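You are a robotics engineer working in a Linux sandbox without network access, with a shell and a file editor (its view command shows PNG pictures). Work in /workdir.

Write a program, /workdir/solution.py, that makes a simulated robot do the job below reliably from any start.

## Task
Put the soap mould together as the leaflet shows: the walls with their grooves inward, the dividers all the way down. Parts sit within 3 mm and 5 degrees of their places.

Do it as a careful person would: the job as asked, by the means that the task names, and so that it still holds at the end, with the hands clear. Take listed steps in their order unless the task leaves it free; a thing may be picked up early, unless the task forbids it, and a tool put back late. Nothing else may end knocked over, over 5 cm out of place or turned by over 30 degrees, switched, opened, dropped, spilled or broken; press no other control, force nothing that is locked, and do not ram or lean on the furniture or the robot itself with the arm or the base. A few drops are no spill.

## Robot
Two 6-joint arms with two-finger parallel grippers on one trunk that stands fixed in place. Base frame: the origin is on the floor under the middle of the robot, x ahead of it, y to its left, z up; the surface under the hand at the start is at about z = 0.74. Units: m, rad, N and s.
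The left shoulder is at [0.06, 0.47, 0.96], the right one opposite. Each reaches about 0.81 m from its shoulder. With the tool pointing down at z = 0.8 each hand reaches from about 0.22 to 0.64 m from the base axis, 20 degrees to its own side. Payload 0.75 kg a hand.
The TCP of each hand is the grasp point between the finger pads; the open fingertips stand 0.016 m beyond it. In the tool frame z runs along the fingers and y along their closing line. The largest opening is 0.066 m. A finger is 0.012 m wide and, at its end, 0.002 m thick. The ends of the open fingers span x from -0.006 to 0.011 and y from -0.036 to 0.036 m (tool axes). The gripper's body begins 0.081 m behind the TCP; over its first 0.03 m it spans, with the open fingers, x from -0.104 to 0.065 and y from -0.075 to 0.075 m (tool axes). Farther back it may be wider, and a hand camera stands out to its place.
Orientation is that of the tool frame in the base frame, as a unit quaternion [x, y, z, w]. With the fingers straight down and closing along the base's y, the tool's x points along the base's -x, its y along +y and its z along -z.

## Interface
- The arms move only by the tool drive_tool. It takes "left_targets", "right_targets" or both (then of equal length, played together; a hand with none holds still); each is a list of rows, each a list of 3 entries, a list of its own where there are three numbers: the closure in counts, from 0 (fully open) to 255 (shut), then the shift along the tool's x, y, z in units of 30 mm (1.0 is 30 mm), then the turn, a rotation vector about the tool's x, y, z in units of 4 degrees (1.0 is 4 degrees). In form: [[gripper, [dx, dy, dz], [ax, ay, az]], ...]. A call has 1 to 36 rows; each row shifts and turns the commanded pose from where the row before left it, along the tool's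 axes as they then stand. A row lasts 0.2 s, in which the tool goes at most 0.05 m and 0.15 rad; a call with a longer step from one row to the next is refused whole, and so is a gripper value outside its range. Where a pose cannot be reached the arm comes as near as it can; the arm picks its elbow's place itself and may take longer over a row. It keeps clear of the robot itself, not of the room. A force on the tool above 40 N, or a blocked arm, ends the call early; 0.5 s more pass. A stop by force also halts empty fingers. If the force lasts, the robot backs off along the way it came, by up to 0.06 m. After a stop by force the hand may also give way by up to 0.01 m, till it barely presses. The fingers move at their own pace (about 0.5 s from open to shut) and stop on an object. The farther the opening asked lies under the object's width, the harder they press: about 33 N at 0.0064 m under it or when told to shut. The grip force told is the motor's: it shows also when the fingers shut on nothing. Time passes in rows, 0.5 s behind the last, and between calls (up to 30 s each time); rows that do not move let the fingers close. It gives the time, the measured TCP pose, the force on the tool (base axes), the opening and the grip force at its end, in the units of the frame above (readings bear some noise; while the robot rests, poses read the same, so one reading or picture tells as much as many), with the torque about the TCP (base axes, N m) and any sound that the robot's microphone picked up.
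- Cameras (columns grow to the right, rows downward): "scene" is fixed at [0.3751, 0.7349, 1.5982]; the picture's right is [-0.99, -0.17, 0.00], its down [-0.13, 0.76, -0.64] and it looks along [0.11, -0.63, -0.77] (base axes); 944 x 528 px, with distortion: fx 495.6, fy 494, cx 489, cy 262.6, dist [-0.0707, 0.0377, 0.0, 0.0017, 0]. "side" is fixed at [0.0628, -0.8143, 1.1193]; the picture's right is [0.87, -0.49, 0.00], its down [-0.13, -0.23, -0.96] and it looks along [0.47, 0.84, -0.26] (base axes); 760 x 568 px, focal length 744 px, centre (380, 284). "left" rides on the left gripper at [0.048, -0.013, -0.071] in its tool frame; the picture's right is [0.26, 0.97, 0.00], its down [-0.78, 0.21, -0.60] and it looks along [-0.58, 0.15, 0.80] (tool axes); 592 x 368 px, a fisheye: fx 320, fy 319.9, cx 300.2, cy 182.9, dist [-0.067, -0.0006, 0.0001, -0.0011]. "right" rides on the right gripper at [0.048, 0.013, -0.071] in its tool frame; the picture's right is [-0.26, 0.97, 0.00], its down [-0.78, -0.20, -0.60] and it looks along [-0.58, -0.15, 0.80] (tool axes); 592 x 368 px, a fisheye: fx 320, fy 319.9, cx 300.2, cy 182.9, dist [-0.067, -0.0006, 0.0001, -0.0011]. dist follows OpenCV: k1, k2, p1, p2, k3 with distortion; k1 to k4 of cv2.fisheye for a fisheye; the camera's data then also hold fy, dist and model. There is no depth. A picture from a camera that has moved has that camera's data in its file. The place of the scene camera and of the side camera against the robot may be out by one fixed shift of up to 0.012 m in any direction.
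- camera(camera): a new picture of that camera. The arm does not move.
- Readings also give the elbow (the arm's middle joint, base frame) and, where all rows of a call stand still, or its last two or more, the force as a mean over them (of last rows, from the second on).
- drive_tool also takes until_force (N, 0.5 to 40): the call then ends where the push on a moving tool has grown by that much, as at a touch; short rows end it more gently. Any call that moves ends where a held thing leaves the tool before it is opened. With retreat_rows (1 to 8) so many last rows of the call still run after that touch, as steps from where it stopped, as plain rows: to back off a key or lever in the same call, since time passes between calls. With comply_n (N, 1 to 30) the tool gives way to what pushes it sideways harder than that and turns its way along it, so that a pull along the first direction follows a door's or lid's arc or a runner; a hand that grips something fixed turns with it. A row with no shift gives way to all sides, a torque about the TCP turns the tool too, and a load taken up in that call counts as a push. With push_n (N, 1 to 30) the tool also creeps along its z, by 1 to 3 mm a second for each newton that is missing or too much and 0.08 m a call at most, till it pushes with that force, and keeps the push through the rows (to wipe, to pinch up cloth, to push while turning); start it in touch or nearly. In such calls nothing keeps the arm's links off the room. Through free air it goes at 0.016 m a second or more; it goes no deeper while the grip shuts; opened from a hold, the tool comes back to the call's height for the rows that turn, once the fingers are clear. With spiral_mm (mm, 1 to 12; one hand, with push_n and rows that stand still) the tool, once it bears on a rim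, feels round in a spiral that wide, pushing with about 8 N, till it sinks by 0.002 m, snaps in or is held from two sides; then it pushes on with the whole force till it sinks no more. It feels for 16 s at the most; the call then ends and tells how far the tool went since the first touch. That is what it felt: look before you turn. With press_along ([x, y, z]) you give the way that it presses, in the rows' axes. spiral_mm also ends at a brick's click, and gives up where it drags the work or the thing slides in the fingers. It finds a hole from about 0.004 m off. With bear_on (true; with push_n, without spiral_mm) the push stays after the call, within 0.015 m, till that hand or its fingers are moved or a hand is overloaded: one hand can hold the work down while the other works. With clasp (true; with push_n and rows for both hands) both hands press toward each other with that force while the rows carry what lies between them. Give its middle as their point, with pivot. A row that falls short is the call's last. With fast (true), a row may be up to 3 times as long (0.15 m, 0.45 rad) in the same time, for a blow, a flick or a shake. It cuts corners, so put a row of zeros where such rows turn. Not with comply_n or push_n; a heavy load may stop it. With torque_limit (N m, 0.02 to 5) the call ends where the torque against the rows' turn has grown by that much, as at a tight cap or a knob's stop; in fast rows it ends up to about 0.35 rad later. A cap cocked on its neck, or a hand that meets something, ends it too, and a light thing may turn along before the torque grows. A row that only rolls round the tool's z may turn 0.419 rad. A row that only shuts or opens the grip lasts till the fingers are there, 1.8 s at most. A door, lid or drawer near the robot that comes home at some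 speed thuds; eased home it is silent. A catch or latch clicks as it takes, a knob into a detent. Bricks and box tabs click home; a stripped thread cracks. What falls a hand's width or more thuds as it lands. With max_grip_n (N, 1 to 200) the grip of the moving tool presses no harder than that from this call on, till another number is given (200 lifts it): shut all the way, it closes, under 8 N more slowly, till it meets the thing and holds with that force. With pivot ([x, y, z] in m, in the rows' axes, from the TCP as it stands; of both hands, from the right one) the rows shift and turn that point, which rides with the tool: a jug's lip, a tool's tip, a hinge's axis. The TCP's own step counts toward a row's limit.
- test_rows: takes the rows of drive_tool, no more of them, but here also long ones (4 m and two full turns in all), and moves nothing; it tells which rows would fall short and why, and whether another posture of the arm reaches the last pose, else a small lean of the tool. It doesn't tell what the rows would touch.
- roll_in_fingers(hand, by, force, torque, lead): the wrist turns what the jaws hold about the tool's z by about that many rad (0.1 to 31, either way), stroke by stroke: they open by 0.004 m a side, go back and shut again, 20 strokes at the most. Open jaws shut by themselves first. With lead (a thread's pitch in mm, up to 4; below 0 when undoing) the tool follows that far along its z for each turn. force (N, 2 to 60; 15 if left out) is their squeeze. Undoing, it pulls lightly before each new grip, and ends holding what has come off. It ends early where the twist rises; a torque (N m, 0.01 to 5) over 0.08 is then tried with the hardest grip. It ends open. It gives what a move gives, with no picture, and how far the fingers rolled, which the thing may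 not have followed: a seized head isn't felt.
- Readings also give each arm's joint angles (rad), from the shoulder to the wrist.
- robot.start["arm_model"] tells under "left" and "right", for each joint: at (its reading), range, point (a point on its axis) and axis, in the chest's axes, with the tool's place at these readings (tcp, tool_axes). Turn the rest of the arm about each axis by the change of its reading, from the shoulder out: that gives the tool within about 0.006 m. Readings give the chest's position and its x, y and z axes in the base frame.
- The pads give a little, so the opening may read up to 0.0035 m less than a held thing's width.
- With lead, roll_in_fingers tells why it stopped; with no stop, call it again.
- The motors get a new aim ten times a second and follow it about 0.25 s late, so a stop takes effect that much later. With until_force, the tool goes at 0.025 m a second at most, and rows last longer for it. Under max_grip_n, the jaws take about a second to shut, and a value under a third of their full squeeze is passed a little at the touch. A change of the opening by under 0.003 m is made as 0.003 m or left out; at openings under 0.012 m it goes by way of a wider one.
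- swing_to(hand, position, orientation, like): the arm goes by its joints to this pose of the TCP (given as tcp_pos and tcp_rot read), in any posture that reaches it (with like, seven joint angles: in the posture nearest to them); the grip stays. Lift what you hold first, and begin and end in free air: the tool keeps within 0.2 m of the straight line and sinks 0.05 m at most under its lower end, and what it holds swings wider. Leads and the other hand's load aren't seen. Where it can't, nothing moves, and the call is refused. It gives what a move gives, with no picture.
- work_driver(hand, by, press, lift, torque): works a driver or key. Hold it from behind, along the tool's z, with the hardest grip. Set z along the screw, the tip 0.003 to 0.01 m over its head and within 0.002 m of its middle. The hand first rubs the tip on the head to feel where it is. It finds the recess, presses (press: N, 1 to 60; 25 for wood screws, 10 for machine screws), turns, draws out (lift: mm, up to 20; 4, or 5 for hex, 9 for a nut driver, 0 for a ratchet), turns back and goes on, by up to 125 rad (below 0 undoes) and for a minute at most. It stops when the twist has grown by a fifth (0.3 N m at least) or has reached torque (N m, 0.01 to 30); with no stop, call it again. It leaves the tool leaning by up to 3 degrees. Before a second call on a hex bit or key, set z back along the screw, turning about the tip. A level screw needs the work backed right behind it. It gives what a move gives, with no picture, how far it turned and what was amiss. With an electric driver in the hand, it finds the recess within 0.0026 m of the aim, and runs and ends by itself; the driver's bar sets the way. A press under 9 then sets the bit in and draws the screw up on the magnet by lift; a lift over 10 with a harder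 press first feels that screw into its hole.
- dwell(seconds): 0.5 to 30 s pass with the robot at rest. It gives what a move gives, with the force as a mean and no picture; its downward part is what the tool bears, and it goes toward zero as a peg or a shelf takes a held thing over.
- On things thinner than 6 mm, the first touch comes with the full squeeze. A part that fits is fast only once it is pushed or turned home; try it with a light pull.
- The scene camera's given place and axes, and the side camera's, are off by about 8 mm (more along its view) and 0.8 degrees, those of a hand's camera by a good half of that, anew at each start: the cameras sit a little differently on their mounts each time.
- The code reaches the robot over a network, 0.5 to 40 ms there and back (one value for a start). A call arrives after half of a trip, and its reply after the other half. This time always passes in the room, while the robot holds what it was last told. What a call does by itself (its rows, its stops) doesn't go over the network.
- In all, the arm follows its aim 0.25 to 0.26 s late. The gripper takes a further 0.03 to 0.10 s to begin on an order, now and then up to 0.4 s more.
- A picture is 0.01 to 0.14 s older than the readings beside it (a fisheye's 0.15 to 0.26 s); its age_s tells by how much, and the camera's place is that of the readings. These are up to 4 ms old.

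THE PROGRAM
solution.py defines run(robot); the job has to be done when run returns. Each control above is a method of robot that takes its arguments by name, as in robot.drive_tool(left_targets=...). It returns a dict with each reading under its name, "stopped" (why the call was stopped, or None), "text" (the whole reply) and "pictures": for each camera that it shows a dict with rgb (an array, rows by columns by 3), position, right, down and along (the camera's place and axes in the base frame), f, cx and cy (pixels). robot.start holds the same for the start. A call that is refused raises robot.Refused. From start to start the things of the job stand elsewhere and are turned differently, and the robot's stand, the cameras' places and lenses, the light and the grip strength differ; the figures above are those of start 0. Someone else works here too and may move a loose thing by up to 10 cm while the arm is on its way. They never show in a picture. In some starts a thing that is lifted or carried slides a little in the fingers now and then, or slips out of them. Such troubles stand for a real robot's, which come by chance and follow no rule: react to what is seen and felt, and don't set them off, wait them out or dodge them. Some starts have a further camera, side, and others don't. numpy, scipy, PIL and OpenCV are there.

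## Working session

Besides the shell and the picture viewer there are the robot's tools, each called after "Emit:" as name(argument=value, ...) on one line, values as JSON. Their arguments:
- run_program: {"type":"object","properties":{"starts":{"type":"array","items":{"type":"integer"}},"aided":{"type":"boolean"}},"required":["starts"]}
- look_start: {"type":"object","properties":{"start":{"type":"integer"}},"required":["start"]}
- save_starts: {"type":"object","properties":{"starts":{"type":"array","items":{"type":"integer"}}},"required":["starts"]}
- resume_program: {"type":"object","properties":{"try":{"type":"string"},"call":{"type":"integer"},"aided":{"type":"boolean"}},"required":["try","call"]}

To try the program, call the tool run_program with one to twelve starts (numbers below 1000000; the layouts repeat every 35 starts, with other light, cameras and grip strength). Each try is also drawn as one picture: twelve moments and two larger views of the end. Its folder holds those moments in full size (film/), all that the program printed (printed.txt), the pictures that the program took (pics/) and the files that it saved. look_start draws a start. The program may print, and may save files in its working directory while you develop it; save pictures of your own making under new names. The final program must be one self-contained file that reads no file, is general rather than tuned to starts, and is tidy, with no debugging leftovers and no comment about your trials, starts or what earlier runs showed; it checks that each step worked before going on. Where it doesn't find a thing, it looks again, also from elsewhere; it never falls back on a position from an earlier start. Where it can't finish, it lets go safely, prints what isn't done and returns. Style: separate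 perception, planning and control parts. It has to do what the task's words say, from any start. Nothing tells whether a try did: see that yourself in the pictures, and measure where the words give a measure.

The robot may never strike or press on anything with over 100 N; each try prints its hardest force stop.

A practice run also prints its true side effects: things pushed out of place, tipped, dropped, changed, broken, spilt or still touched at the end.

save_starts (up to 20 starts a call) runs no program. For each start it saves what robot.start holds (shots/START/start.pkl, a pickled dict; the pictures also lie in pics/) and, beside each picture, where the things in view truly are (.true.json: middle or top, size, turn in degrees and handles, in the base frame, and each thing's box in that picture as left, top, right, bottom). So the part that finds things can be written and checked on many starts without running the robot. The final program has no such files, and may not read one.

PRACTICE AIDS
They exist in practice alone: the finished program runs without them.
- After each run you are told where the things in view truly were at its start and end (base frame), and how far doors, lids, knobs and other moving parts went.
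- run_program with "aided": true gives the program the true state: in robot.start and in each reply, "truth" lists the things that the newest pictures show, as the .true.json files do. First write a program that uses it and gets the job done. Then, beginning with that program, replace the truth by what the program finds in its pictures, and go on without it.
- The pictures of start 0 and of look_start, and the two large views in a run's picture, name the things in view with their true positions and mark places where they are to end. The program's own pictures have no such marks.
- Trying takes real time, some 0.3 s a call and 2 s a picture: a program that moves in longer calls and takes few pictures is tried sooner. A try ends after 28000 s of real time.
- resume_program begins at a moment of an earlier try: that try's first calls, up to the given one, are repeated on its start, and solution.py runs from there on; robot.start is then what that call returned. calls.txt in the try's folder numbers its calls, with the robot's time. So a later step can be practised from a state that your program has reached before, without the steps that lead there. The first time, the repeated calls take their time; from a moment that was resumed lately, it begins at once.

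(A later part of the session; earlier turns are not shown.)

```bash
cd /workdir; cat src/30_pictures.py src/32_fitting.py
```

```text
# ============================================================================
# Perception: pictures and their colours
# ============================================================================

class Lens:
    """Projection between a camera's frame (right, down, along) and its pixels."""

    def __init__(self, data):
        self.height, self.width = data["rgb"].shape[:2]
        self.focal = np.array([data["f"], data.get("fy", data["f"])], float)
        self.centre = np.array([data["cx"], data["cy"]], float) - 0.5
        self.fisheye = data.get("model") == "fisheye"
        self.dist = np.r_[np.asarray(data.get("dist", ()), float), np.zeros(5)][:5]

    def project(self, points):
        x, y, z = np.moveaxis(points, -1, 0)
        k = self.dist
        if self.fisheye:
            r = np.maximum(np.hypot(x, y), 1e-9)
            t = np.minimum(np.arctan2(r, z), 1.45)
            s = t * t
            scale = t * (1 + s * (k[0] + s * (k[1] + s * (k[2] + s * k[3])))) / r
            flat = np.stack([x * scale, y * scale], -1)
        else:
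            z = np.maximum(z, 1e-3)
            x, y = x / z, y / z
            s = np.minimum(x * x + y * y, 3.0)
            scale = 1 + s * (k[0] + s * (k[1] + s * k[4]))
            flat = np.stack([x * scale + 2 * k[2] * x * y + k[3] * (s + 2 * x * x),
                             y * scale + k[2] * (s + 2 * y * y) + 2 * k[3] * x * y], -1)
        return flat * self.focal + self.centre

    def slopes(self, points):
        """Pixels per metre for a move of each point along each axis: n x 2 x 3."""
        here = self.project(points)
        return np.stack([self.project(points + 1e-6 * e) - here for e in np.eye(3)], -1) * 1e6

    def rays(self, pixels):
        pixels = np.asarray(pixels, float)
        flat = (pixels - self.centre) / self.focal
        for _ in range(8):
            if self.fisheye:
                t = np.maximum(np.linalg.norm(flat, axis=-1, keepdims=True), 1e-9)
                ray = np.concatenate([flat / t * np.sin(t), np.cos(t)], -1)
            else:
                ray = unit(np.concatenate([flat, np.ones_like(flat[..., :1])], -1))
            flat = flat + (pixels - self.project(ray)) / self.focal
        return ray

    def inside(self, pixels, margin=0):
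        u, v = pixels[..., 0], pixels[..., 1]
        return (u >= margin) & (v >= margin) & (u <= self.width - 1 - margin) & (v <= self.height - 1 - margin)


def pixels_at(image, places):
    """The image read at fractional places, a 2-D array of (column, row)."""
    places = np.asarray(places, np.float32)
    return cv2.remap(image, places[..., 0], places[..., 1], cv2.INTER_LINEAR,
                     borderMode=cv2.BORDER_REPLICATE)


def soft_step(value, width):
    return 0.5 + 0.5 * np.tanh(value / width)


def log_colour(rgb):
    """Log of red over green, log of green over blue, and log of green."""
    red, green, blue = np.moveaxis(np.log(rgb + 4.0), -1, 0)
    return red - green, green - blue, green


def camera_pose(data):
    return pose(data["position"], rotation_vector(np.c_[data["right"], data["down"], data["along"]]))


class Picture:
    """A picture, the camera's pose as told, and what each pixel is likely to show."""

    def __init__(self, data, cast=None):
        self.lens = Lens(data)
        self.rgb = np.asarray(data["rgb"], np.float32)[..., :3]
        self.told = camera_pose(data)
        self.blind = np.zeros(self.rgb.shape[:2], np.uint8)
        smooth = cv2.GaussianBlur(self.rgb, (0, 0), 0.7)
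        self.cast = cast if cast is not None else self.table_colour(smooth)
        self.colours = self.classify(smooth)

    def table_colour(self, smooth):
        """The camera's colour cast, from the greenest part of the table top."""
        grid = np.stack(np.meshgrid(np.arange(0.27, 0.75, 0.01), np.arange(-0.6, 0.6, 0.01), TABLE_Z), -1)
        places = self.lens.project(carry(inverse(self.told), grid.reshape(-1, 3)))
        seen = pixels_at(smooth, places[self.lens.inside(places)][None])[0]
        a, b, _ = log_colour(seen[seen.max(1) > 45])
        green = a < np.percentile(a, 10) + 0.12
        return float(np.median(a[green])), float(np.median(b[green]))

    def classify(self, smooth):
        raw_a, raw_b, light = log_colour(smooth)
        a, b = raw_a - self.cast[0], raw_b - self.cast[1]
        clipped = soft_step(smooth.max(2) - 246, 6)
        table = soft_step(0.135 - a + 0.15 * b, 0.04) * (1 - clipped)
        wall = soft_step(a - 0.55 * b - 0.43, 0.04)
        rest = (1 - table) * (1 - wall)
        yellow = (1 - clipped) * soft_step(b + 0.5 * (a - 0.3) - 0.08, 0.05) \
            + clipped * soft_step(raw_b - 0.1 - 0.4 * self.cast[1], 0.04)
        level = np.median(light[table > 0.9]) if (table > 0.9).sum() > 500 else np.median(light)
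        bright = soft_step(light - level + 0.2, 0.15)
        yellow = yellow * soft_step(light - level + 0.75, 0.15)
        glare = soft_step(np.median(smooth, 2) - 246, 6)        # may be either of the pale materials
        maps = {TABLE: table, WALL: wall * (1 - table), BOARD: rest * np.maximum(yellow, glare),
                PLASTIC: rest * (1 - yellow) * bright, DARK: rest * (1 - yellow) * (1 - bright)}
        return np.stack([maps[k] for k in sorted(maps)], -1).astype(np.float32)
# ============================================================================
# Perception: fitting the models' edges to pictures
# ============================================================================

class Body:
    """Something rigid whose pose a fit estimates."""

    size = 6

    def __init__(self, where, shape=None):
        self.pose, self.shape = where.copy(), shape

    def nudge(self, step):
        self.pose = nudged(self.pose, step)


class View:
    """A picture from a camera that is mounted on a body."""

    def __init__(self, picture, body, mount):
        self.picture, self.body, self.mount = picture, body, mount

    @property
    def camera(self):
        return self.body.pose @ self.mount

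    def project(self, points):
        return self.picture.lens.project(carry(inverse(self.camera), points))

    def hide(self, pieces):
        """Mark as unseen what these convex point sets cover, and what lies beyond the rim of the lens."""
        lens = self.picture.lens
        rows, columns = np.indices((lens.height, lens.width))
        blind = np.uint8(np.hypot(columns - lens.centre[0], rows - lens.centre[1]) > 0.97 * lens.focal[0])
        for points in pieces:
            points = carry(inverse(self.camera), points)
            points = points[points[:, 2] > 0.3 * np.linalg.norm(points, axis=1)]
            if len(points):
                cv2.fillConvexPoly(blind, cv2.convexHull(np.int32(lens.project(points))), 1)
        self.picture.blind = cv2.dilate(blind, cv2.getStructuringElement(cv2.MORPH_ELLIPSE, (9, 9)))


class Tie:
    """What is known beforehand: body b stands at 'relative' in body a (None: in the room).

    'spread' holds the uncertainty along and about b's own axes."""

    def __init__(self, a, b, relative, spread):
        self.a, self.b, self.relative = a, b, relative.copy()
        self.spread = np.asarray(spread, float)

    def terms(self):
        expected = self.relative if self.a is None else self.a.pose @ self.relative
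        to_b = np.kron(np.eye(2), expected[:3, :3].T) / self.spread[:, None]
        slopes = [(self.b, to_b)]
        if self.a is not None:
            lever = np.eye(6)
            lever[:3, 3:] = -skew(self.b.pose[:3, 3] - self.a.pose[:3, 3])
            slopes.append((self.a, -to_b @ lever))
        return to_b @ difference(self.b.pose, expected), slopes


def cast_rays(origin, directions, bodies, shrink=0.0):
    """For each ray: distance to the first body hit, that body's index, and the normal there."""
    count = len(directions)
    distance, index, normal = np.full(count, np.inf), np.full(count, -1), np.tile(UP, (count, 1))
    for number, body in enumerate(bodies):
        shape, where = body.shape, body.pose
        start = (origin - where[:3, 3]) @ where[:3, :3]
        local = directions @ where[:3, :3]
        reciprocal = 1 / np.where(np.abs(local) < 1e-9, 1e-9, local)
        low, high = (shape.bounds[:, None] - start) * reciprocal
        near = np.flatnonzero(np.minimum(low, high).max(1) < np.maximum(low, high).min(1))
        if not len(near):
            continue
        low = (shape.boxes[:, 0] + shrink - start) * reciprocal[near, None]
        high = (shape.boxes[:, 1] - shrink - start) * reciprocal[near, None]
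        entries = np.minimum(low, high)
        entry = entries.max(2)
        entry[(entry > np.maximum(low, high).min(2)) | (entry < 0)] = np.inf
        rows, box = np.arange(len(near)), entry.argmin(1)
        first = entry[rows, box]
        closer = first < distance[near]
        axis = entries[rows, box].argmax(1)
        hit = near[closer]
        distance[hit], index[hit] = first[closer], number
        normal[hit] = (-np.sign(local[near, axis]) * where[:3, axis]).T[closer]
    return distance, index, normal


class Edges:
    """Points on the edges of some bodies that a view should show, and where it does show them."""

    STEP = 4.0          # pixels between points
    SIDE = 1.75         # pixels from an edge at which its two sides are judged
    GLOW = 0.15         # pixels by which the brighter side spreads over an edge
    CANDIDATES = 3
    NEAR = 0.17         # for points nearer to the camera than this, a 'pixel' is taken that much larger

    def __init__(self, view, bodies, others=(), step=STEP):
        self.view, self.bodies = view, bodies
        blocking = [*bodies, *others, Body(np.eye(4), PLATFORM)]
        self.gather(step)
        eye = view.camera[:3, 3]
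        world = self.world()
        depth = np.linalg.norm(world - eye, axis=1)
        self.keep(cast_rays(eye, unit(world - eye), blocking, 0.15 * MM)[0] > depth - 0.6 * MM)
        self.judge_sides(blocking)
        self.local = self.local + self.inset
        self.place = view.project(self.world())

    FIELDS = ("local", "piece", "edge", "place", "normal", "rim", "inset")

    def keep(self, chosen):
        for name in self.FIELDS:
            setattr(self, name, getattr(self, name)[chosen])

    def __len__(self):
        return len(self.piece)

    def world(self):
        poses = np.array([body.pose for body in self.bodies])[self.piece]
        return np.einsum("nij,nj->ni", poses[:, :3, :3], self.local) + poses[:, :3, 3]

    @property
    def gauge(self):
        """Measures a move in the picture along each point's normal."""
        return self.normal / (self.normal ** 2).sum(1, keepdims=True)

    def gather(self, step):
        picture, camera = self.view.picture, self.view.camera
        found = []
        for number, body in enumerate(self.bodies):
            shape, to_camera = body.shape, inverse(camera) @ body.pose
            sight = unit(inverse(to_camera)[:3, 3] - shape.points)
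            facing = np.maximum((sight * shape.normal_a).sum(1), (sight * shape.normal_b).sum(1)) > 0
            points = carry(to_camera, shape.points)
            place = picture.lens.project(points)
            along = picture.lens.project(points + 1e-4 * shape.tangents @ to_camera[:3, :3].T) - place
            length = np.linalg.norm(along, axis=1) * shape.lengths / 1e-4
            tally = np.floor(np.cumsum(np.minimum(length / step, 1.0)))
            chosen = facing & (points[:, 2] > 0.02) & picture.lens.inside(place, 4) \
                & (np.diff(tally, prepend=0) > 0) & (length * shape.edge_size > 2.5)
            chosen = np.flatnonzero(chosen)
            column, row = np.rint(place[chosen]).astype(int).T
            chosen = chosen[picture.blind[row, column] == 0]
            pixel = np.clip(self.NEAR / np.linalg.norm(points[chosen], axis=1, keepdims=True), 1, 2.5)
            found.append((shape.points[chosen], np.full(len(chosen), number), shape.edge[chosen] + 10000 * number,
                          place[chosen], pixel * unit(along[chosen] @ [[0, 1], [-1, 0]]), shape.rim[chosen],
                          shape.insets(sight)[chosen]))
        for name, values in zip(self.FIELDS, zip(*found)):
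            setattr(self, name, np.concatenate(values))

    def judge_sides(self, blocking):
        """Keep the points where the model has one clean step, and note the colour on either side."""
        camera, count = self.view.camera, len(self)
        offsets = np.array([-3.0, -0.6, 0.6, 3.0])
        places = self.place[:, None] + offsets[:, None] * self.normal[:, None]
        rays = self.view.picture.lens.rays(places.reshape(-1, 2)) @ camera[:3, :3].T
        _, index, facing = cast_rays(camera[:3, 3], rays, blocking)
        colour = np.array([body.shape.colour for body in blocking] + [TABLE])[index].reshape(count, 4)
        facing = facing.reshape(count, 4, 3)
        alike = (colour[:, :-1] == colour[:, 1:]) & ((facing[:, :-1] * facing[:, 1:]).sum(2) > 0.8)
        rise = np.rint(facing[:, 2, 2] - facing[:, 1, 2])
        self.sides = colour[:, 1:3]
        self.brighter = np.where(self.rim != 0, self.rim, rise * (colour[:, 1] == colour[:, 2]))
        self.clean = alike[:, 0] & alike[:, 2]
        self.FIELDS = Edges.FIELDS + ("sides", "brighter", "clean")
        self.keep(~alike[:, 1] | (self.rim != 0))

    def search(self, reach):
        """Look along each point's normal for steps with the expected colours on their two sides."""
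        count = len(self)
        self.offsets, self.scores = np.zeros((2, count, self.CANDIDATES))
        if not count:
            return self
        picture, margin = self.view.picture, int(round(2 * self.SIDE + 0.5))
        steps = np.arange(-2 * math.ceil(reach) - margin, 2 * math.ceil(reach) + margin + 1) / 2
        places = self.place[:, None] + steps[:, None] * self.normal[:, None]
        along = (self.normal @ [[0, -1], [1, 0]])[:, None]
        profile = sum(pixels_at(picture.rgb, places + k * along) for k in (-1.2, 0, 1.2)) / 3
        slope = ndimage.gaussian_filter1d(profile, 1.5, axis=1, order=1) * 2
        strength = np.linalg.norm(slope, axis=2)
        colours = np.concatenate([pixels_at(picture.colours[..., :3], places),
                                  pixels_at(picture.colours[..., 3:], places)], -1)
        rows = np.arange(count)
        before = np.roll(colours[rows, :, self.sides[:, 0]], margin, 1)
        after = np.roll(colours[rows, :, self.sides[:, 1]], -margin, 1)
        score = (0.06 + before) * (0.06 + after) * strength ** 3 / (strength ** 3 + 6.0 ** 3)
        score *= (self.brighter[:, None] * slope.sum(2) >= 0) & picture.lens.inside(places, 2)
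        score *= pixels_at(picture.blind, places) == 0
        left, right = np.roll(strength, 1, 1), np.roll(strength, -1, 1)
        score *= (strength > left) & (strength >= right)
        score[:, :margin] = score[:, -margin:] = 0
        best = np.argsort(-score * np.exp(-0.5 * (steps / reach) ** 2), axis=1)[:, :self.CANDIDATES]
        pick = rows[:, None], best
        fraction = 0.5 * (left - right)[pick] / np.minimum((left - 2 * strength + right)[pick], -1e-6)
        glow = self.GLOW * np.tanh(slope.sum(2) / (profile.sum(2) + 20) * 5)[pick] / np.linalg.norm(self.normal, axis=1)[:, None]
        self.offsets = steps[best] + 0.5 * np.clip(fraction, -0.5, 0.5) + glow
        self.scores = score[pick]
        return self

    def misses(self, tolerance):
        """Per point: pixels from the step that it most likely belongs to, and how sure that is."""
        moved = ((self.view.project(self.world()) - self.place) * self.gauge).sum(1)
        miss = moved[:, None] - self.offsets
        odds = self.scores * np.exp(-0.5 * (miss / tolerance) ** 2)
        pick = np.arange(len(self)), odds.argmax(1)
        return miss[pick], odds[pick] / (odds.sum(1) + 0.1)

    def slopes(self):
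        """How each point's miss changes with a nudge of its own body, and of the camera's body."""
        camera, world = self.view.camera, self.world()
        by_point = np.einsum("ni,nij->nj", self.gauge, self.view.picture.lens.slopes(carry(inverse(camera), world)))
        by_point = by_point @ camera[:3, :3].T
        origins = np.array([body.pose[:3, 3] for body in self.bodies])[self.piece]
        return (np.c_[by_point, np.cross(world - origins, by_point)],
                -np.c_[by_point, np.cross(world - self.view.body.pose[:3, 3], by_point)])

    def weights(self, sure, tolerance, scale):
        """The points of one edge share part of their error, so long edges count for less per point."""
        _, group = np.unique(self.edge, return_inverse=True)
        together = np.bincount(group, sure)[group]
        own = np.where(self.clean, 0.4, 0.9) * tolerance
        return sure / (own ** 2 + together * (0.15 ** 2 + (0.1 * MM * scale) ** 2))

    def of(self, bodies):
        return np.array([body in bodies for body in self.bodies])[self.piece]


class Fit:
    """The poses of bodies and cameras that best explain some pictures, given the ties."""

    def __init__(self, views, bodies, ties, others=()):
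        self.views, self.bodies, self.ties, self.others = list(views), list(bodies), list(ties), list(others)
        self.free = list(dict.fromkeys(unknown for tie in self.ties for unknown, _ in tie.terms()[1]))
        self.edges, self.information = [], None

    def columns(self, unknown):
        start = sum(other.size for other in self.free[:self.free.index(unknown)])
        return slice(start, start + unknown.size)

    def equations(self, tolerance, assume_seen=False):
        size = sum(unknown.size for unknown in self.free)
        information, pull = np.zeros((size, size)), np.zeros(size)
        for tie in self.ties:
            error, slopes = tie.terms()
            rows = np.zeros((len(error), size))
            for body, slope in slopes:
                rows[:, self.columns(body)] = slope
            information += rows.T @ rows
            pull += rows.T @ error
        for edges in self.edges:
            if not len(edges):
                continue
            miss, sure = (np.zeros(len(edges)), np.ones(len(edges))) if assume_seen else edges.misses(tolerance)
            by_body, by_camera = edges.slopes()
            rows = np.zeros((len(edges), size))
            for body in self.bodies:
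                if body in self.free:
                    mine = edges.of([body])
                    rows[mine, self.columns(body)] = by_body[mine]
            if edges.view.body in self.free:
                rows[:, self.columns(edges.view.body)] += by_camera
            weighted = rows.T * edges.weights(sure, tolerance, np.linalg.norm(by_body[:, :3], axis=1))
            information += weighted @ rows
            pull += weighted @ miss
        return information, pull

    def solve(self, reaches=(12, 6, 3)):
        """Search within each of these distances (pixels) in turn, and settle on what was found."""
        for reach in reaches:
            step = Edges.STEP * (1.5 if reach > 6 else 1)
            self.edges = [Edges(view, self.bodies, self.others, step).search(reach) for view in self.views]
            for tolerance in np.geomspace(reach * 0.6, max(0.8, reach * 0.15), 5):
                self.information, pull = self.equations(tolerance)
                change = -np.linalg.solve(self.information, pull)
                for unknown in self.free:
                    unknown.nudge(change[self.columns(unknown)])
        return self

    def support(self, bodies):
        """How many edge points of these bodies were found where they belong, and how many should show."""
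        found = total = 0
        for edges in filter(len, self.edges):
            mine = edges.of(bodies)
            miss, sure = edges.misses(1.0)
            found += int(((sure > 0.4) & (np.abs(miss) < 1.2) & mine).sum())
            total += int(mine.sum())
        return found, total

    def share(self, bodies):
        found, total = self.support(bodies)
        return found / (total + 15)

    def solve_warily(self, wanted):
        """Search nearby; a wider search may go astray, so it counts only if it explains the wanted groups much better."""
        start = [body.pose for body in self.free]
        near = min(map(self.solve((8, 4, 2.5)).share, wanted))
        if near < 0.7:
            kept, edges, information = [body.pose for body in self.free], self.edges, self.information
            self.move_to(start)
            if min(map(self.solve((22, 11, 5, 2.5)).share, wanted)) < near + 0.12:
                self.move_to(kept)
                self.edges, self.information = edges, information
        return self

    def move_to(self, poses):
        for body, where in zip(self.free, poses):
            body.pose = where

    def spread(self, body, reference, points):
        """The uncertainty of points of a body against another body, along the latter's axes: n x 3."""
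        covariance = np.linalg.inv(self.information)
        out = []
        for point in carry(body.pose, points):
            rows = np.zeros((3, len(covariance)))
            for which, sign in ((body, 1), (reference, -1)):
                if which in self.free:
                    rows[:, self.columns(which)] = sign * np.c_[np.eye(3), -skew(point - which.pose[:3, 3])]
            rows = reference.pose[:3, :3].T @ rows
            out.append(np.sqrt(np.diag(rows @ covariance @ rows.T)))
        return np.array(out)
```

```bash
cd /workdir; cat src/33_calibration.py src/34_finding.py
```

```text
# ============================================================================
# Perception: where the hands and their cameras truly are
# ============================================================================

class Calibration:
    """How one arm differs from its readings: offsets of its joints, of its foot and of its tool."""

    SPREAD = np.r_[np.array([1, 0.7, 0.7, 3, 2, 3]) * DEG, [4 * MM, 4 * MM, 2 * MM], [5 * MM] * 3, [0.4 * DEG] * 3]
    size = len(SPREAD)

    def __init__(self, arm, mount):
        self.arm, self.told_mount = arm, mount
        self.forget()

    def forget(self):
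        self.mount = self.told_mount    # the camera in the tool's frame
        self.offsets = np.zeros(self.size)

    def nudge(self, step):
        self.offsets = self.offsets + step

    def terms(self):
        return self.offsets / self.SPREAD, [(self, np.diag(1 / self.SPREAD))]

    def tool(self, posture, offsets=None):
        """The true pose of the tool at a posture that is read."""
        offsets = self.offsets if offsets is None else offsets
        return shifted(self.arm.tool(posture + offsets[:6]), offsets[6:9]) @ pose(offsets[9:12], offsets[12:])

    def posture(self, tool):
        """The posture that is read when the tool is truly at this pose."""
        offsets = self.offsets
        return self.arm.solve(shifted(tool @ inverse(pose(offsets[9:12], offsets[12:])), -offsets[6:9])) - offsets[:6]

    def links(self, posture):
        """Point sets that enclose the upper arm and the forearm."""
        elbow, wrist, _ = self.arm.links(posture + self.offsets[:6])
        return [link_points(self.arm.shoulder, elbow, 0.055), link_points(elbow, wrist, 0.05)]

    def find_fingertips(self, pictures):
        """The tool's offset is mostly the camera's. Tell them apart by the open fingers, which are dark in all pictures."""
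        self.move_camera(self.offsets[9:12] @ rotation(self.offsets[12:]))
        lens = pictures[0].lens
        behind = np.max([cv2.GaussianBlur(np.maximum(
            soft_step(p.rgb.max(2) - 115, 25), p.colours[..., TABLE] * (p.rgb.max(2) > 60)), (0, 0), 0.8)
            for p in pictures], 0)
        rows, columns = np.nonzero(cv2.morphologyEx(np.uint8(behind < 0.5), cv2.MORPH_OPEN, np.ones((2, 2))))
        dark = np.c_[columns, rows] - 0.5

        def outlines(shift):
            return lens.project(carry(inverse(shifted(self.mount, shift)), fingers(BLADE, FULL_OPENING)))

        corners, found = [], []
        for outline in outlines(np.zeros(3)):
            ahead = unit(outline[:4].mean(0) - outline[4:].mean(0))
            corners.append((outline @ ahead).argmax())
            near = dark[np.linalg.norm(dark - outline[corners[-1]], axis=1) < 45]
            if len(near) < 100:
                return
            found.append(near[np.argsort(near @ ahead)[-3:]].mean(0) + ahead)
        fit = optimize.least_squares(lambda shift: np.r_[
            (outlines(shift * MM)[[0, 1], corners] - found).ravel(), shift / 4], np.zeros(3))
        if np.abs(fit.fun).max() < 4 and np.abs(fit.x).max() < 5:
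            self.move_camera(fit.x * MM)

    def move_camera(self, shift):
        """Shift the camera against the tool, and leave it where it is in the room."""
        self.mount = shifted(self.mount, shift)
        self.offsets[9:12] -= rotation(self.offsets[12:]) @ shift


class Reading:
    """The tie between a hand and the posture that was read, for a fit that also finds the calibration."""

    SPREAD = np.array([0.6 * MM] * 3 + [0.12 * DEG] * 3)

    def __init__(self, calibration, posture, hand):
        self.calibration, self.posture, self.hand = calibration, posture, hand

    def terms(self):
        offsets = self.calibration.offsets
        expected = self.calibration.tool(self.posture)
        slopes = np.array([difference(self.calibration.tool(self.posture, offsets + 1e-6 * e), expected)
                           for e in np.eye(len(offsets))]).T * 1e6
        return difference(self.hand.pose, expected) / self.SPREAD, [
            (self.hand, np.diag(1 / self.SPREAD)), (self.calibration, -slopes / self.SPREAD[:, None])]
# ============================================================================
# Perception: finding things on the table
# ============================================================================

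class Ground:
    """A grid over the table top; maps on it are indexed [x, y]."""

    STEP = 4 * MM
    ORIGIN = np.array([0.10, -0.70])
    SHAPE = (240, 351)
    POINTS = ORIGIN + STEP * np.moveaxis(np.indices(SHAPE), 0, -1)

    @classmethod
    def cells(cls, points):
        index = np.rint((points[..., :2] - cls.ORIGIN) / cls.STEP).astype(int)
        return np.clip(index[..., 0], 0, cls.SHAPE[0] - 1), np.clip(index[..., 1], 0, cls.SHAPE[1] - 1)

    @classmethod
    def outline(cls, points, margin=0.0):
        """The cells under the convex hull of these points."""
        out = np.zeros(cls.SHAPE, np.uint8)
        corners = np.int32(np.rint((points[:, 1::-1] - cls.ORIGIN[::-1]) / cls.STEP * 16))
        cv2.fillConvexPoly(out, cv2.convexHull(corners), 1, shift=4)
        return grown(out, margin) > 0

    @classmethod
    def seen_at(cls, view, height):
        """The colours that a view shows on a level plane, and how far each cell can be trusted."""
        points = carry(inverse(view.camera), np.dstack([cls.POINTS, np.full(cls.SHAPE, TABLE_Z + height)]))
        picture, distance = view.picture, np.linalg.norm(points, axis=2)
        places = picture.lens.project(points)
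        colours = np.dstack([pixels_at(picture.colours[..., :3], places), pixels_at(picture.colours[..., 3:], places)])
        shown = picture.lens.inside(places, 1) & (points[..., 2] > 0.3 * distance) & (pixels_at(picture.blind, places) == 0)
        return colours, shown * np.minimum(0.45 / distance, 1.0) ** 3


def grown(chart, margin):
    size = 2 * round(margin / Ground.STEP) + 1
    return cv2.dilate(chart, cv2.getStructuringElement(cv2.MORPH_ELLIPSE, (size, size)))


def evidence(views, colours, heights, doubt=0.15):
    """A map from -1 (bare table) to 1 (something of these colours stands here, up to these heights)."""
    total, weight = np.zeros(Ground.SHAPE), np.full(Ground.SHAPE, doubt)
    for view in views:
        shown, trust = zip(*(Ground.seen_at(view, height) for height in heights))
        shown, trust = np.array(shown), np.array(trust)
        hidden = shown[..., DARK] + (trust == 0)
        wanted = np.maximum(shown[..., colours].sum(-1), hidden).min(0)
        bare = (shown[..., TABLE] * (trust > 0)).max(0)
        trust = trust.max(0) * np.clip(1 - hidden.max(0), 0, 1) + 2 * trust.max(0) * bare * (len(views) > 1)
        total += trust * (np.minimum(wanted, 1) * 1.3 - 0.3 - 0.7 * bare)
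        weight += trust
    return np.float32(total / weight)


def rectangles(chart, length, width, count):
    """The best places for a rectangle with high values inside and low ones round it: (score, pose on the table)."""
    rim, yaws = 14 * MM, np.arange(0, 180, 3) * DEG
    size = math.ceil(math.hypot(length / 2 + rim, width / 2 + rim) / Ground.STEP)
    offsets = (np.moveaxis(np.indices((2 * size + 1,) * 2), 0, -1) - size) * Ground.STEP
    scores = []
    for yaw in yaws:
        along, across = np.moveaxis(np.abs(offsets @ about_z(yaw)[:2, :2]), -1, 0)
        beyond = np.maximum(along - length / 2, across - width / 2)
        inside = soft_step(-beyond, Ground.STEP / 2) * (beyond > -3 * rim)
        outside = soft_step(beyond, Ground.STEP / 2) * (beyond < rim) * np.where(across < width / 2, max(1, 0.4 * length / width), 1)
        kernel = inside / inside.sum() - 0.5 * outside / outside.sum()
        scores.append(cv2.filter2D(chart, -1, np.float32(kernel), borderType=cv2.BORDER_CONSTANT))
    scores, found = np.array(scores), []
    for _ in range(count):
        turn, row, column = np.unravel_index(scores.argmax(), scores.shape)
        found.append((scores.max(), flat_pose(*Ground.POINTS[row, column], TABLE_Z, yaws[turn])))
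        near = np.linalg.norm(Ground.POINTS - Ground.POINTS[row, column], axis=2) < 25 * MM
        scores[(np.abs(wrap(yaws - yaws[turn], math.pi)) < 20 * DEG)[:, None, None] & near] = -np.inf
    return found


class Haze:
    """For each spot in the air over the table: how well the views agree on a colour there that no known thing explains."""

    LEVELS = 28

    def __init__(self, views, colour, known, floor):
        cells = np.argwhere(np.repeat(floor[..., None], self.LEVELS, 2))
        total, weight = np.zeros(len(cells)), np.full(len(cells), 0.8)
        for view in views:
            open_ = np.flatnonzero(total > -1.5)
            votes, trust = self.votes(view, colour, known, self.points(cells[open_]))
            total[open_] += trust * votes
            weight[open_] += trust
        self.values = np.full(Ground.SHAPE + (self.LEVELS,), -0.7, np.float32)
        self.values[tuple(cells.T)] = total / weight

    @staticmethod
    def points(cells):
        return np.r_[Ground.ORIGIN, TABLE_Z + Ground.STEP / 2] + Ground.STEP * cells

    @staticmethod
    def votes(view, colour, known, points):
        picture, camera = view.picture, view.camera
        pixels = np.moveaxis(np.mgrid[:picture.lens.height:2, :picture.lens.width:2][::-1], 0, -1)
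        depth, index, _ = cast_rays(camera[:3, 3], picture.lens.rays(pixels.reshape(-1, 2)) @ camera[:3, :3].T, known)
        explained = np.array([thing.shape.colour == colour for thing in known] + [False])[index]
        explained = cv2.dilate(np.uint8(explained).reshape(pixels.shape[:2]), np.ones((3, 3)))
        local = carry(inverse(camera), points)
        places, distance = picture.lens.project(local), np.linalg.norm(local, axis=1)
        column, row = np.clip(np.rint(places).astype(int), 0, [picture.lens.width - 1, picture.lens.height - 1]).T
        shown, dark = picture.colours[row, column, colour], picture.colours[row, column, DARK]
        trust = picture.lens.inside(places) & (picture.blind[row, column] == 0) & (local[:, 2] > 0.3 * distance) \
            & (distance < depth.reshape(explained.shape)[row // 2, column // 2] + 2 * MM)
        votes = shown * (1 - 0.75 * explained[row // 2, column // 2]) - (1 - shown - dark)
        return votes, trust * (1 - 0.7 * dark) * np.minimum(0.4 / distance, 1) ** 2

    def merits(self, poses, points):
        cells = (carry(poses, points) - self.points(0)) / Ground.STEP
        sunk = np.maximum(-0.5 - cells[..., 2], 0)
        return (ndimage.map_coordinates(self.values, np.moveaxis(cells, -1, 0), order=1, mode="nearest") - sunk).mean(-1)

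    def poses(self, shape, count):
        """The best poses for a part that lies anyhow, no two of them alike."""
        random, odds = np.random.default_rng(0), np.maximum(self.values - 0.15, 0).ravel().astype(float) ** 2
        if not odds.any():
            return []
        middle = np.array([0, 0, BREADTH / 2])
        points = lattice((-shape.length / 2 + 3 * MM, 2 * MM - shape.thickness / 2, 3 * MM - BREADTH / 2),
                         (shape.length / 2 - 3 * MM, shape.thickness / 2 - 2 * MM, BREADTH / 2 - 3 * MM), 20 * MM)
        poses = np.tile(np.eye(4), (6000, 1, 1))
        poses[:, :3, 3] = self.points(np.array(np.unravel_index(
            random.choice(len(odds), len(poses), p=odds / odds.sum()), self.values.shape)).T)
        poses[:, :3, :3] = Rotation.from_euler("ZYX", random.normal(size=(len(poses), 3)) * [9, 0.2, 9]).as_matrix()
        poses = poses[np.argsort(-self.merits(poses, points))[:150]]
        for size in np.geomspace(1, 0.06, 40):
            tried = np.repeat(poses[:, None], 9, 1)
            steps = size * random.normal(size=(len(poses), 8, 6)) * (random.random((len(poses), 8, 6)) < 0.5)
            tried[:, 1:, :3, 3] += (poses[:, None, :3, :3] @ (steps[..., :3, None] * [[0.03], [0.012], [0.012]]))[..., 0]
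            tried[:, 1:, :3, :3] @= Rotation.from_rotvec(
                (steps[..., 3:] * [0.7, 0.2, 0.2]).reshape(-1, 3)).as_matrix().reshape(-1, 8, 3, 3)
            poses = tried[np.arange(len(poses)), self.merits(tried, points).argmax(1)]
        found = []
        for where in poses[np.argsort(-self.merits(poses, points))]:
            spots = cKDTree(carry(where, points))
            if len(found) < count and all(spots.query(carry(other, points))[0].mean() > 7 * MM for other in found):
                found.append(where)
        return [where @ pose(turn=(roll, 0, 0)) @ pose(-middle) for where in found for roll in (0, math.pi)]
```

```bash
cd /workdir; cat src/35_scene.py src/36_eyes.py
```

```text
# ============================================================================
# Perception: what is known of the room
# ============================================================================

class Thing(Body):
    """A thing of the job. It stands on the table, lies anyhow, or is at 'seat' in its carrier: the rack, the base or a hand."""

    def __init__(self, shape):
        super().__init__(np.eye(4), shape)
        self.carrier = self.seat = None
        self.place = None               # the place of the mould that it fills
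        self.loose = False              # it lies anyhow

    def release(self):
        self.carrier = self.seat = self.place = None
        self.loose = True

    def __str__(self):
        return self.shape.name

    @property
    def held(self):
        return self.carrier is not None and not isinstance(self.carrier, Thing)

    @property
    def by_edges(self):
        """Whether the hand that holds it has it by its top and foot instead of its faces."""
        return abs(self.seat[1, 1]) < 0.7

    def corners(self, where=None):
        return carry(self.pose if where is None else where, lattice(*self.shape.bounds, 1.0))


class Scene:
    """The things of the job, and what else was seen of the table."""

    SEATED = np.array([3.5, 3.5, 2.5]) * MM     # how far off its seat a part may seem: along, across and upward

    def __init__(self):
        self.forget()

    def forget(self):
        self.base, self.rack = Thing(BASE), Thing(RACK)
        self.parts = [Thing(place.shape) for place in PLACES]
        self.things = [self.base, self.rack] + self.parts
        dividers = [part for part in self.parts if part.shape.colour == PLASTIC]
        for part, (_, seat) in zip(dividers, RACK_SEATS):
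            part.carrier, part.seat = self.rack, seat
        self.floor = np.zeros(Ground.SHAPE, bool)       # where the table top is known to be
        self.tall = np.zeros(Ground.SHAPE, np.float32)  # the height of things that are not of the job

    def group(self, thing):
        """A thing and all that it carries."""
        return [thing] + [part for part in self.parts if part.carrier is thing]

    def standing(self):
        return [thing for thing in self.things if thing.carrier is None]

    def put(self, thing, where):
        thing.pose = where.copy()
        for part in self.group(thing)[1:]:
            part.pose = where @ part.seat

    def settle(self, part):
        """Note whether a loose part is in fact seated in the mould, or stands on the table."""
        ends, filled = part.shape.bounds * [1, 0, 0], [other.place for other in self.parts]
        for place in [place for place in PLACES if place.shape is part.shape and place not in filled]:
            for seat in place.seats:
                off = inverse(self.base.pose @ seat) @ part.pose
                if (np.abs(carry(off, ends) - ends) < self.SEATED).all() and off[2, 2] > math.cos(6 * DEG):
                    part.carrier, part.seat, part.place, part.loose = self.base, seat, place, False
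        if part.pose[2, 2] > math.cos(5 * DEG) and (carry(part.pose, ends)[:, 2] < TABLE_Z + 3 * MM).all():
            part.loose = False

    def chart_table(self, views):
        """Note the bare table. Any wide patch on it that no thing explains is taken to rise steeply from its front."""
        colours, trust = map(np.array, zip(*(Ground.seen_at(view, 0.0) for view in views)))
        self.floor = (colours[..., TABLE] * trust).sum(0) > 0.35 * trust.sum(0)
        for thing in self.things:
            if not thing.held:
                self.floor |= Ground.outline(thing.corners(), 12 * MM)
        x, y = np.moveaxis(Ground.POINTS, -1, 0)
        patches = np.uint8(~self.floor & (x > 0.3) & (np.abs(y) < 0.56))
        patches = cv2.morphologyEx(patches, cv2.MORPH_OPEN, np.ones((19, 19)))
        self.floor |= (patches == 0) & (ndimage.uniform_filter(np.float32(self.floor), 25) > 0.6)
        self.tall = np.float32(patches * np.minimum(0.02 + 2.5 * Ground.STEP * patches.cumsum(0), 0.29))


def table_tie(thing, sideways, turn):
    level = flat_pose(*thing.pose[:2, 3], TABLE_Z, yaw_of(thing.pose))
    return Tie(None, thing, level, [sideways, sideways, 0.3 * MM, 0.1 * DEG, 0.05 * DEG, turn])


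def seat_tie(part):
    """A part sits in the rack or the mould with some play."""
    if part.carrier.shape is RACK:
        return Tie(part.carrier, part, part.seat, [8 * MM, 0.7 * MM, 0.4 * MM, 3 * DEG, 0.2 * DEG, 0.7 * DEG])
    return Tie(part.carrier, part, part.seat, [0.4 * MM, 0.5 * MM, 0.3 * MM, 1 * DEG, 0.1 * DEG, 0.3 * DEG])


def grip_tie(tool, part, seat, by_edges=False):
    """A held part lies flat between the pads, but may slide and swing there."""
    if by_edges:
        return Tie(tool, part, seat, [3 * MM, 3 * MM, 0.8 * MM, 3 * DEG, 0.8 * DEG, 3 * DEG])
    return Tie(tool, part, seat, [3 * MM, 0.8 * MM, 3 * MM, 1 * DEG, 3 * DEG, 0.8 * DEG])


def resting_tie(thing, sideways, turn):
    if thing.loose:
        return Tie(None, thing, thing.pose, [sideways] * 3 + [2 * turn, turn, turn])
    return table_tie(thing, sideways, turn) if thing.carrier is None else seat_tie(thing)


def resting_ties(things, sideways=3 * MM, turn=1.5 * DEG):
    return [resting_tie(thing, sideways, turn) for thing in things]


def turned_round(where):
    return where @ pose(turn=(0, 0, math.pi))


def groove_contrast(views, wall, where):
    """How much the top of a wall changes in colour where, at this pose, it should have its grooves."""
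    total = weight = 0.0
    points = carry(where, wall.shape.notches[:, None] + np.array([-9, -1, 0, 1, 9])[:, None] * [MM, 0, 0])
    for view in views:
        picture, places = view.picture, view.project(points)
        trust = (picture.lens.inside(places, 2) & (pixels_at(picture.blind, places) == 0)).all(1) \
            * np.minimum(np.linalg.norm(places[:, 0] - places[:, -1], axis=1), 30) ** 2
        colours = pixels_at(picture.rgb, places)
        beside = colours[:, [0, -1]].mean(1)
        trust *= pixels_at(picture.colours[..., WALL], places)[:, [0, -1]].min(1)
        total += trust @ (np.linalg.norm(colours[:, 1:-1].mean(1) - beside, axis=1) / (np.linalg.norm(beside, axis=1) + 20))
        weight += trust.sum()
    return total / (weight + 20)


def faces_wrong_way(views, wall):
    return groove_contrast(views, wall, turned_round(wall.pose)) > groove_contrast(views, wall, wall.pose) + 0.02


class Trial:
    """A thing and its load, fitted to the views from one pose. The scene is left as it was."""

    def __init__(self, finder, thing, where, loose):
        scene, views, self.loose = finder.scene, finder.views, loose
        before, group = (thing.pose, thing.loose), scene.group(thing)
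        scene.put(thing, where)
        thing.loose = loose
        cameras = [Tie(None, view.body, view.body.pose, [1.2 * MM] * 3 + [0.25 * DEG] * 3) for view in views]
        fit = Fit(views, group, resting_ties(group, 20 * MM, 8 * DEG) + cameras, finder.found).solve((9, 4))
        if thing.shape.colour == WALL and not loose and faces_wrong_way(views, thing):
            thing.pose = turned_round(thing.pose)
        found, total = fit.solve((2.5,)).support(group)
        self.merit, self.share = found - 0.6 * (total - found), found / (total + 20)
        self.pose, self.shown = thing.pose.copy(), [member for member in group[1:] if fit.share([member]) > 0.55]
        for tie in cameras:
            tie.b.pose = tie.relative
        scene.put(thing, before[0])
        thing.loose = before[1]


class Finder:
    """Finds the things on the table in a set of views whose cameras are well known."""

    SURE, LIKELY = 0.68, 0.5        # shares of a thing's edges that have to show

    def __init__(self, scene, views):
        self.scene, self.views = scene, views
        self.found, self.charts = [], {}

    def upright_poses(self, thing):
        """Where the pictures suggest that a thing might stand on the table, best first."""
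        shape, group = thing.shape, self.scene.group(thing)
        colours = tuple({member.shape.colour for member in group})
        if (shape, colours) not in self.charts:
            heights = (4 * MM, 24 * MM) if shape.colour == BOARD else (6 * MM, 40 * MM)
            self.charts[shape, colours] = evidence(self.views, list(colours), heights)
        chart = self.charts[shape, colours].copy()
        for other in self.found:
            chart[Ground.outline(other.corners(), 2 * MM)] = -0.5
        poses = [where for score, where in rectangles(chart, shape.length, shape.thickness, 4) if score > 0.2]
        return [way for where in poses for way in ([where, turned_round(where)] if len(group) > 1 else [where])]

    def seats(self, part):
        """The free seats for a part near to where it was last."""
        poses = [self.scene.rack.pose @ seat for shape, seat in RACK_SEATS if shape is part.shape]
        poses += [self.scene.base.pose @ place.seats[0] for place in PLACES if place.shape is part.shape]
        return [where for where in poses if np.linalg.norm((where - part.pose)[:2, 3]) < 70 * MM and all(
            np.linalg.norm((where - other.pose)[:2, 3]) > 20 * MM for other in self.found if other.shape is part.shape)]

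    def trials(self, thing):
        """Fits of a thing from all poses worth trying, the likelier kinds first."""
        if thing in self.scene.parts:
            thing.release()
            yield from (Trial(self, thing, where, True) for where in self.seats(thing))
        if thing.shape.colour != PLASTIC:
            yield from (Trial(self, thing, where, False) for where in self.upright_poses(thing))
        if thing in self.scene.parts and self.scene.floor.any():
            haze = Haze(self.views, thing.shape.colour, self.found, self.scene.floor)
            poses = haze.poses(thing.shape, 6)
            for pair in zip(poses[::2], poses[1::2]):
                yield max((Trial(self, thing, where, True) for where in pair), key=lambda trial: trial.merit)

    def accept(self, thing, trial):
        self.scene.put(thing, trial.pose)
        self.found += [thing] + trial.shown
        thing.loose = trial.loose
        if thing.loose:
            self.scene.settle(thing)

    def confirm(self, thing):
        """Look whether a thing still is where it was."""
        trial = Trial(self, thing, thing.pose, thing.loose)
        if trial.share >= self.SURE:
            self.accept(thing, trial)

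    def find(self, thing):
        """Look for a thing wherever it might be."""
        best = None
        for trial in self.trials(thing):
            best = trial if best is None or trial.merit > best.merit else best
            if best.share >= self.SURE + 0.07:
                break
        if best is not None and best.share >= self.LIKELY:
            if best.loose and thing.shape.colour == WALL and best.pose[:3, 0] @ thing.pose[:3, 0] < 0:
                best.pose = best.pose @ pose((0, 0, thing.shape.height), (0, math.pi, 0))    # it looks the same so
            self.accept(thing, best)

    def missing(self):
        return [thing for thing in self.scene.things if not thing.held and thing not in self.found]

    def find_missing(self):
        """Look for what has not been found yet; what a lost thing carries is lost with it."""
        for thing in self.scene.things:
            if thing in self.missing() and thing.carrier not in self.missing():
                self.find(thing)
# ============================================================================
# Perception: looking with the hands' cameras
# ============================================================================

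class HandView(View):
    """A picture from a hand's camera. Its body is the tool, as it stood then."""

    def __init__(self, hand, picture, arms):
        super().__init__(picture, Body(hand.tool), hand.calibration.mount)
        self.hand = hand
        self.arms = arms        # the posture and the opening of each hand

    @property
    def posture(self):
        return self.arms[self.hand][0]

    def hide_arms(self, more=()):
        pieces = list(more)
        for hand, (posture, opening) in self.arms.items():
            gripper = fingers(between(BLADE, 7), opening) + fingers(between(KNUCKLE, 5), opening)
            gripper += [] if hand is self.hand else GRIPPER_POINTS
            tool = hand.calibration.tool(posture)
            pieces += hand.calibration.links(posture) + [carry(tool, points) for points in gripper]
        self.hide(pieces)

    def reset(self, more=()):
        """Place the camera by the calibration alone."""
        self.mount, self.body.pose = self.hand.calibration.mount, self.hand.calibration.tool(self.posture)
        self.hide_arms(more)

    def tie(self):
        return Tie(None, self.body, self.hand.calibration.tool(self.posture), [1.5 * MM] * 3 + [0.25 * DEG] * 3)


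class Eyes:
    """Takes pictures and keeps the scene and the hands' true poses up to date from them."""

    def __init__(self, robot, hands, scene):
        self.robot, self.hands, self.scene = robot, hands, scene
        self.latest = {}        # each hand's last picture
        self.calibrated = False

    def views(self, hands):
        """A picture from each of these hands, once the arms have come to rest."""
        readings = self.robot.dwell(seconds=0.6)
        for hand in self.hands:
            hand.read(readings)
        views = []
        for hand in hands:
            data = self.robot.camera(camera=hand.name)["pictures"][hand.name]
            picture = Picture(data, self.latest[hand].cast if hand in self.latest else None)
            self.latest[hand] = picture
            views.append(HandView(hand, picture, {other: (other.posture, other.opening) for other in self.hands}))
        return views

    def calibrate(self, views):
        """Find the arms' errors from the base, which is sought in each picture by itself."""
        self.scene.forget()
        for hand in self.hands:
            hand.calibration.forget()
        sightings = []
        for view in views:
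            view.reset()
            score, where = rectangles(evidence([view], [BOARD], [BASE_TOP]), BASE.length, BASE.thickness, 1)[0]
            if score > 0.35:
                base = Body(where, BASE)
                ties = [table_tie(base, 0.05, 0.5), Tie(None, view.body, view.body.pose, [6 * MM] * 3 + [3 * DEG] * 3)]
                found, total = Fit([view], [base], ties).solve((24, 12, 6, 3)).support([base])
                if found > max(50, 0.65 * total):
                    sightings.append((found, view, base.pose))
        base = self.scene.base
        sightings = max(([other for other in sightings if self.agree(one[2], other[2])] for one in sightings),
                        key=lambda agreeing: sum(found ** 2 for found, _, _ in agreeing), default=[])
        if {view.hand for _, view, _ in sightings} != set(self.hands):
            raise Trouble("the base was not seen by both hands")
        base.pose = max(sightings, key=lambda sighting: sighting[0])[2].copy()
        for _, view, where in sightings:
            if where[:3, 0] @ base.pose[:3, 0] < 0:
                where = turned_round(where)
            view.body.pose = base.pose @ inverse(where) @ view.body.pose
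        self.adjust([view for _, view, _ in sightings], [base], (12, 6, 3))
        for view in views:
            view.reset()
        self.adjust(views, [base], (12, 6, 3))

    @staticmethod
    def agree(a, b):
        return np.linalg.norm((a - b)[:2, 3]) < 80 * MM and abs(wrap(yaw_of(a) - yaw_of(b), math.pi)) < 20 * DEG

    def adjust(self, views, things, reaches):
        """Fit the calibrations, the cameras and these things to the views, all at once."""
        ties = [hand.calibration for hand in self.hands] + resting_ties(things, 0.03, 0.2)
        ties += [Reading(view.hand.calibration, view.posture, view.body) for view in views]
        return Fit(views, things, ties).solve(reaches)

    def survey(self, views):
        """Find all things in these views of the whole table. Returns those that were not found."""
        scene, first = self.scene, not self.calibrated
        if first:
            self.calibrate(views)
        else:
            for view in views:
                view.reset([hand.load.corners(hand.calibration.tool(posture) @ hand.load.seat)
                            for hand, (posture, _) in view.arms.items() if hand.load is not None])
        finder = Finder(scene, views)
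        for thing in [scene.base] if first else scene.standing():
            finder.confirm(thing)
        finder.find_missing()
        if first and finder.found:
            self.adjust(views, finder.found, (8, 4, 2.5))
            finder.find_missing()
        if first and not finder.missing():
            for hand in self.hands:
                hand.calibration.find_fingertips([view.picture for view in views if view.hand is hand])
            self.calibrated = True
        if not finder.missing():
            scene.chart_table(views)
        return finder.missing()

    def look(self, hands, wanted):
        """Refine the poses of these hands and of all that they see. The wanted things have to be among that."""
        views = self.views(hands)
        resting = [thing for thing in self.scene.things if not thing.held]
        ties, loads = resting_ties(resting), []
        for view in views:
            view.hide_arms()
            ties.append(view.tie())
            if view.hand.load is not None:
                loads.append(view.hand.load)
                view.hand.load.pose = view.body.pose @ view.hand.load.seat
                ties.append(grip_tie(view.body, view.hand.load, view.hand.load.seat, view.hand.load.by_edges))
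        groups = [self.scene.group(thing) for thing in wanted]
        fit = Fit(views, resting + loads, ties).solve_warily(groups)
        for group in groups:
            if fit.share(group) < 0.4:
                raise Trouble(f"the {group[0]} is not where it was")
        for view in views:
            view.hand.correction = difference(view.body.pose, view.hand.calibration.tool(view.posture))
            if view.hand.load is not None:
                view.hand.load.seat = inverse(view.body.pose) @ view.hand.load.pose
        return fit
```

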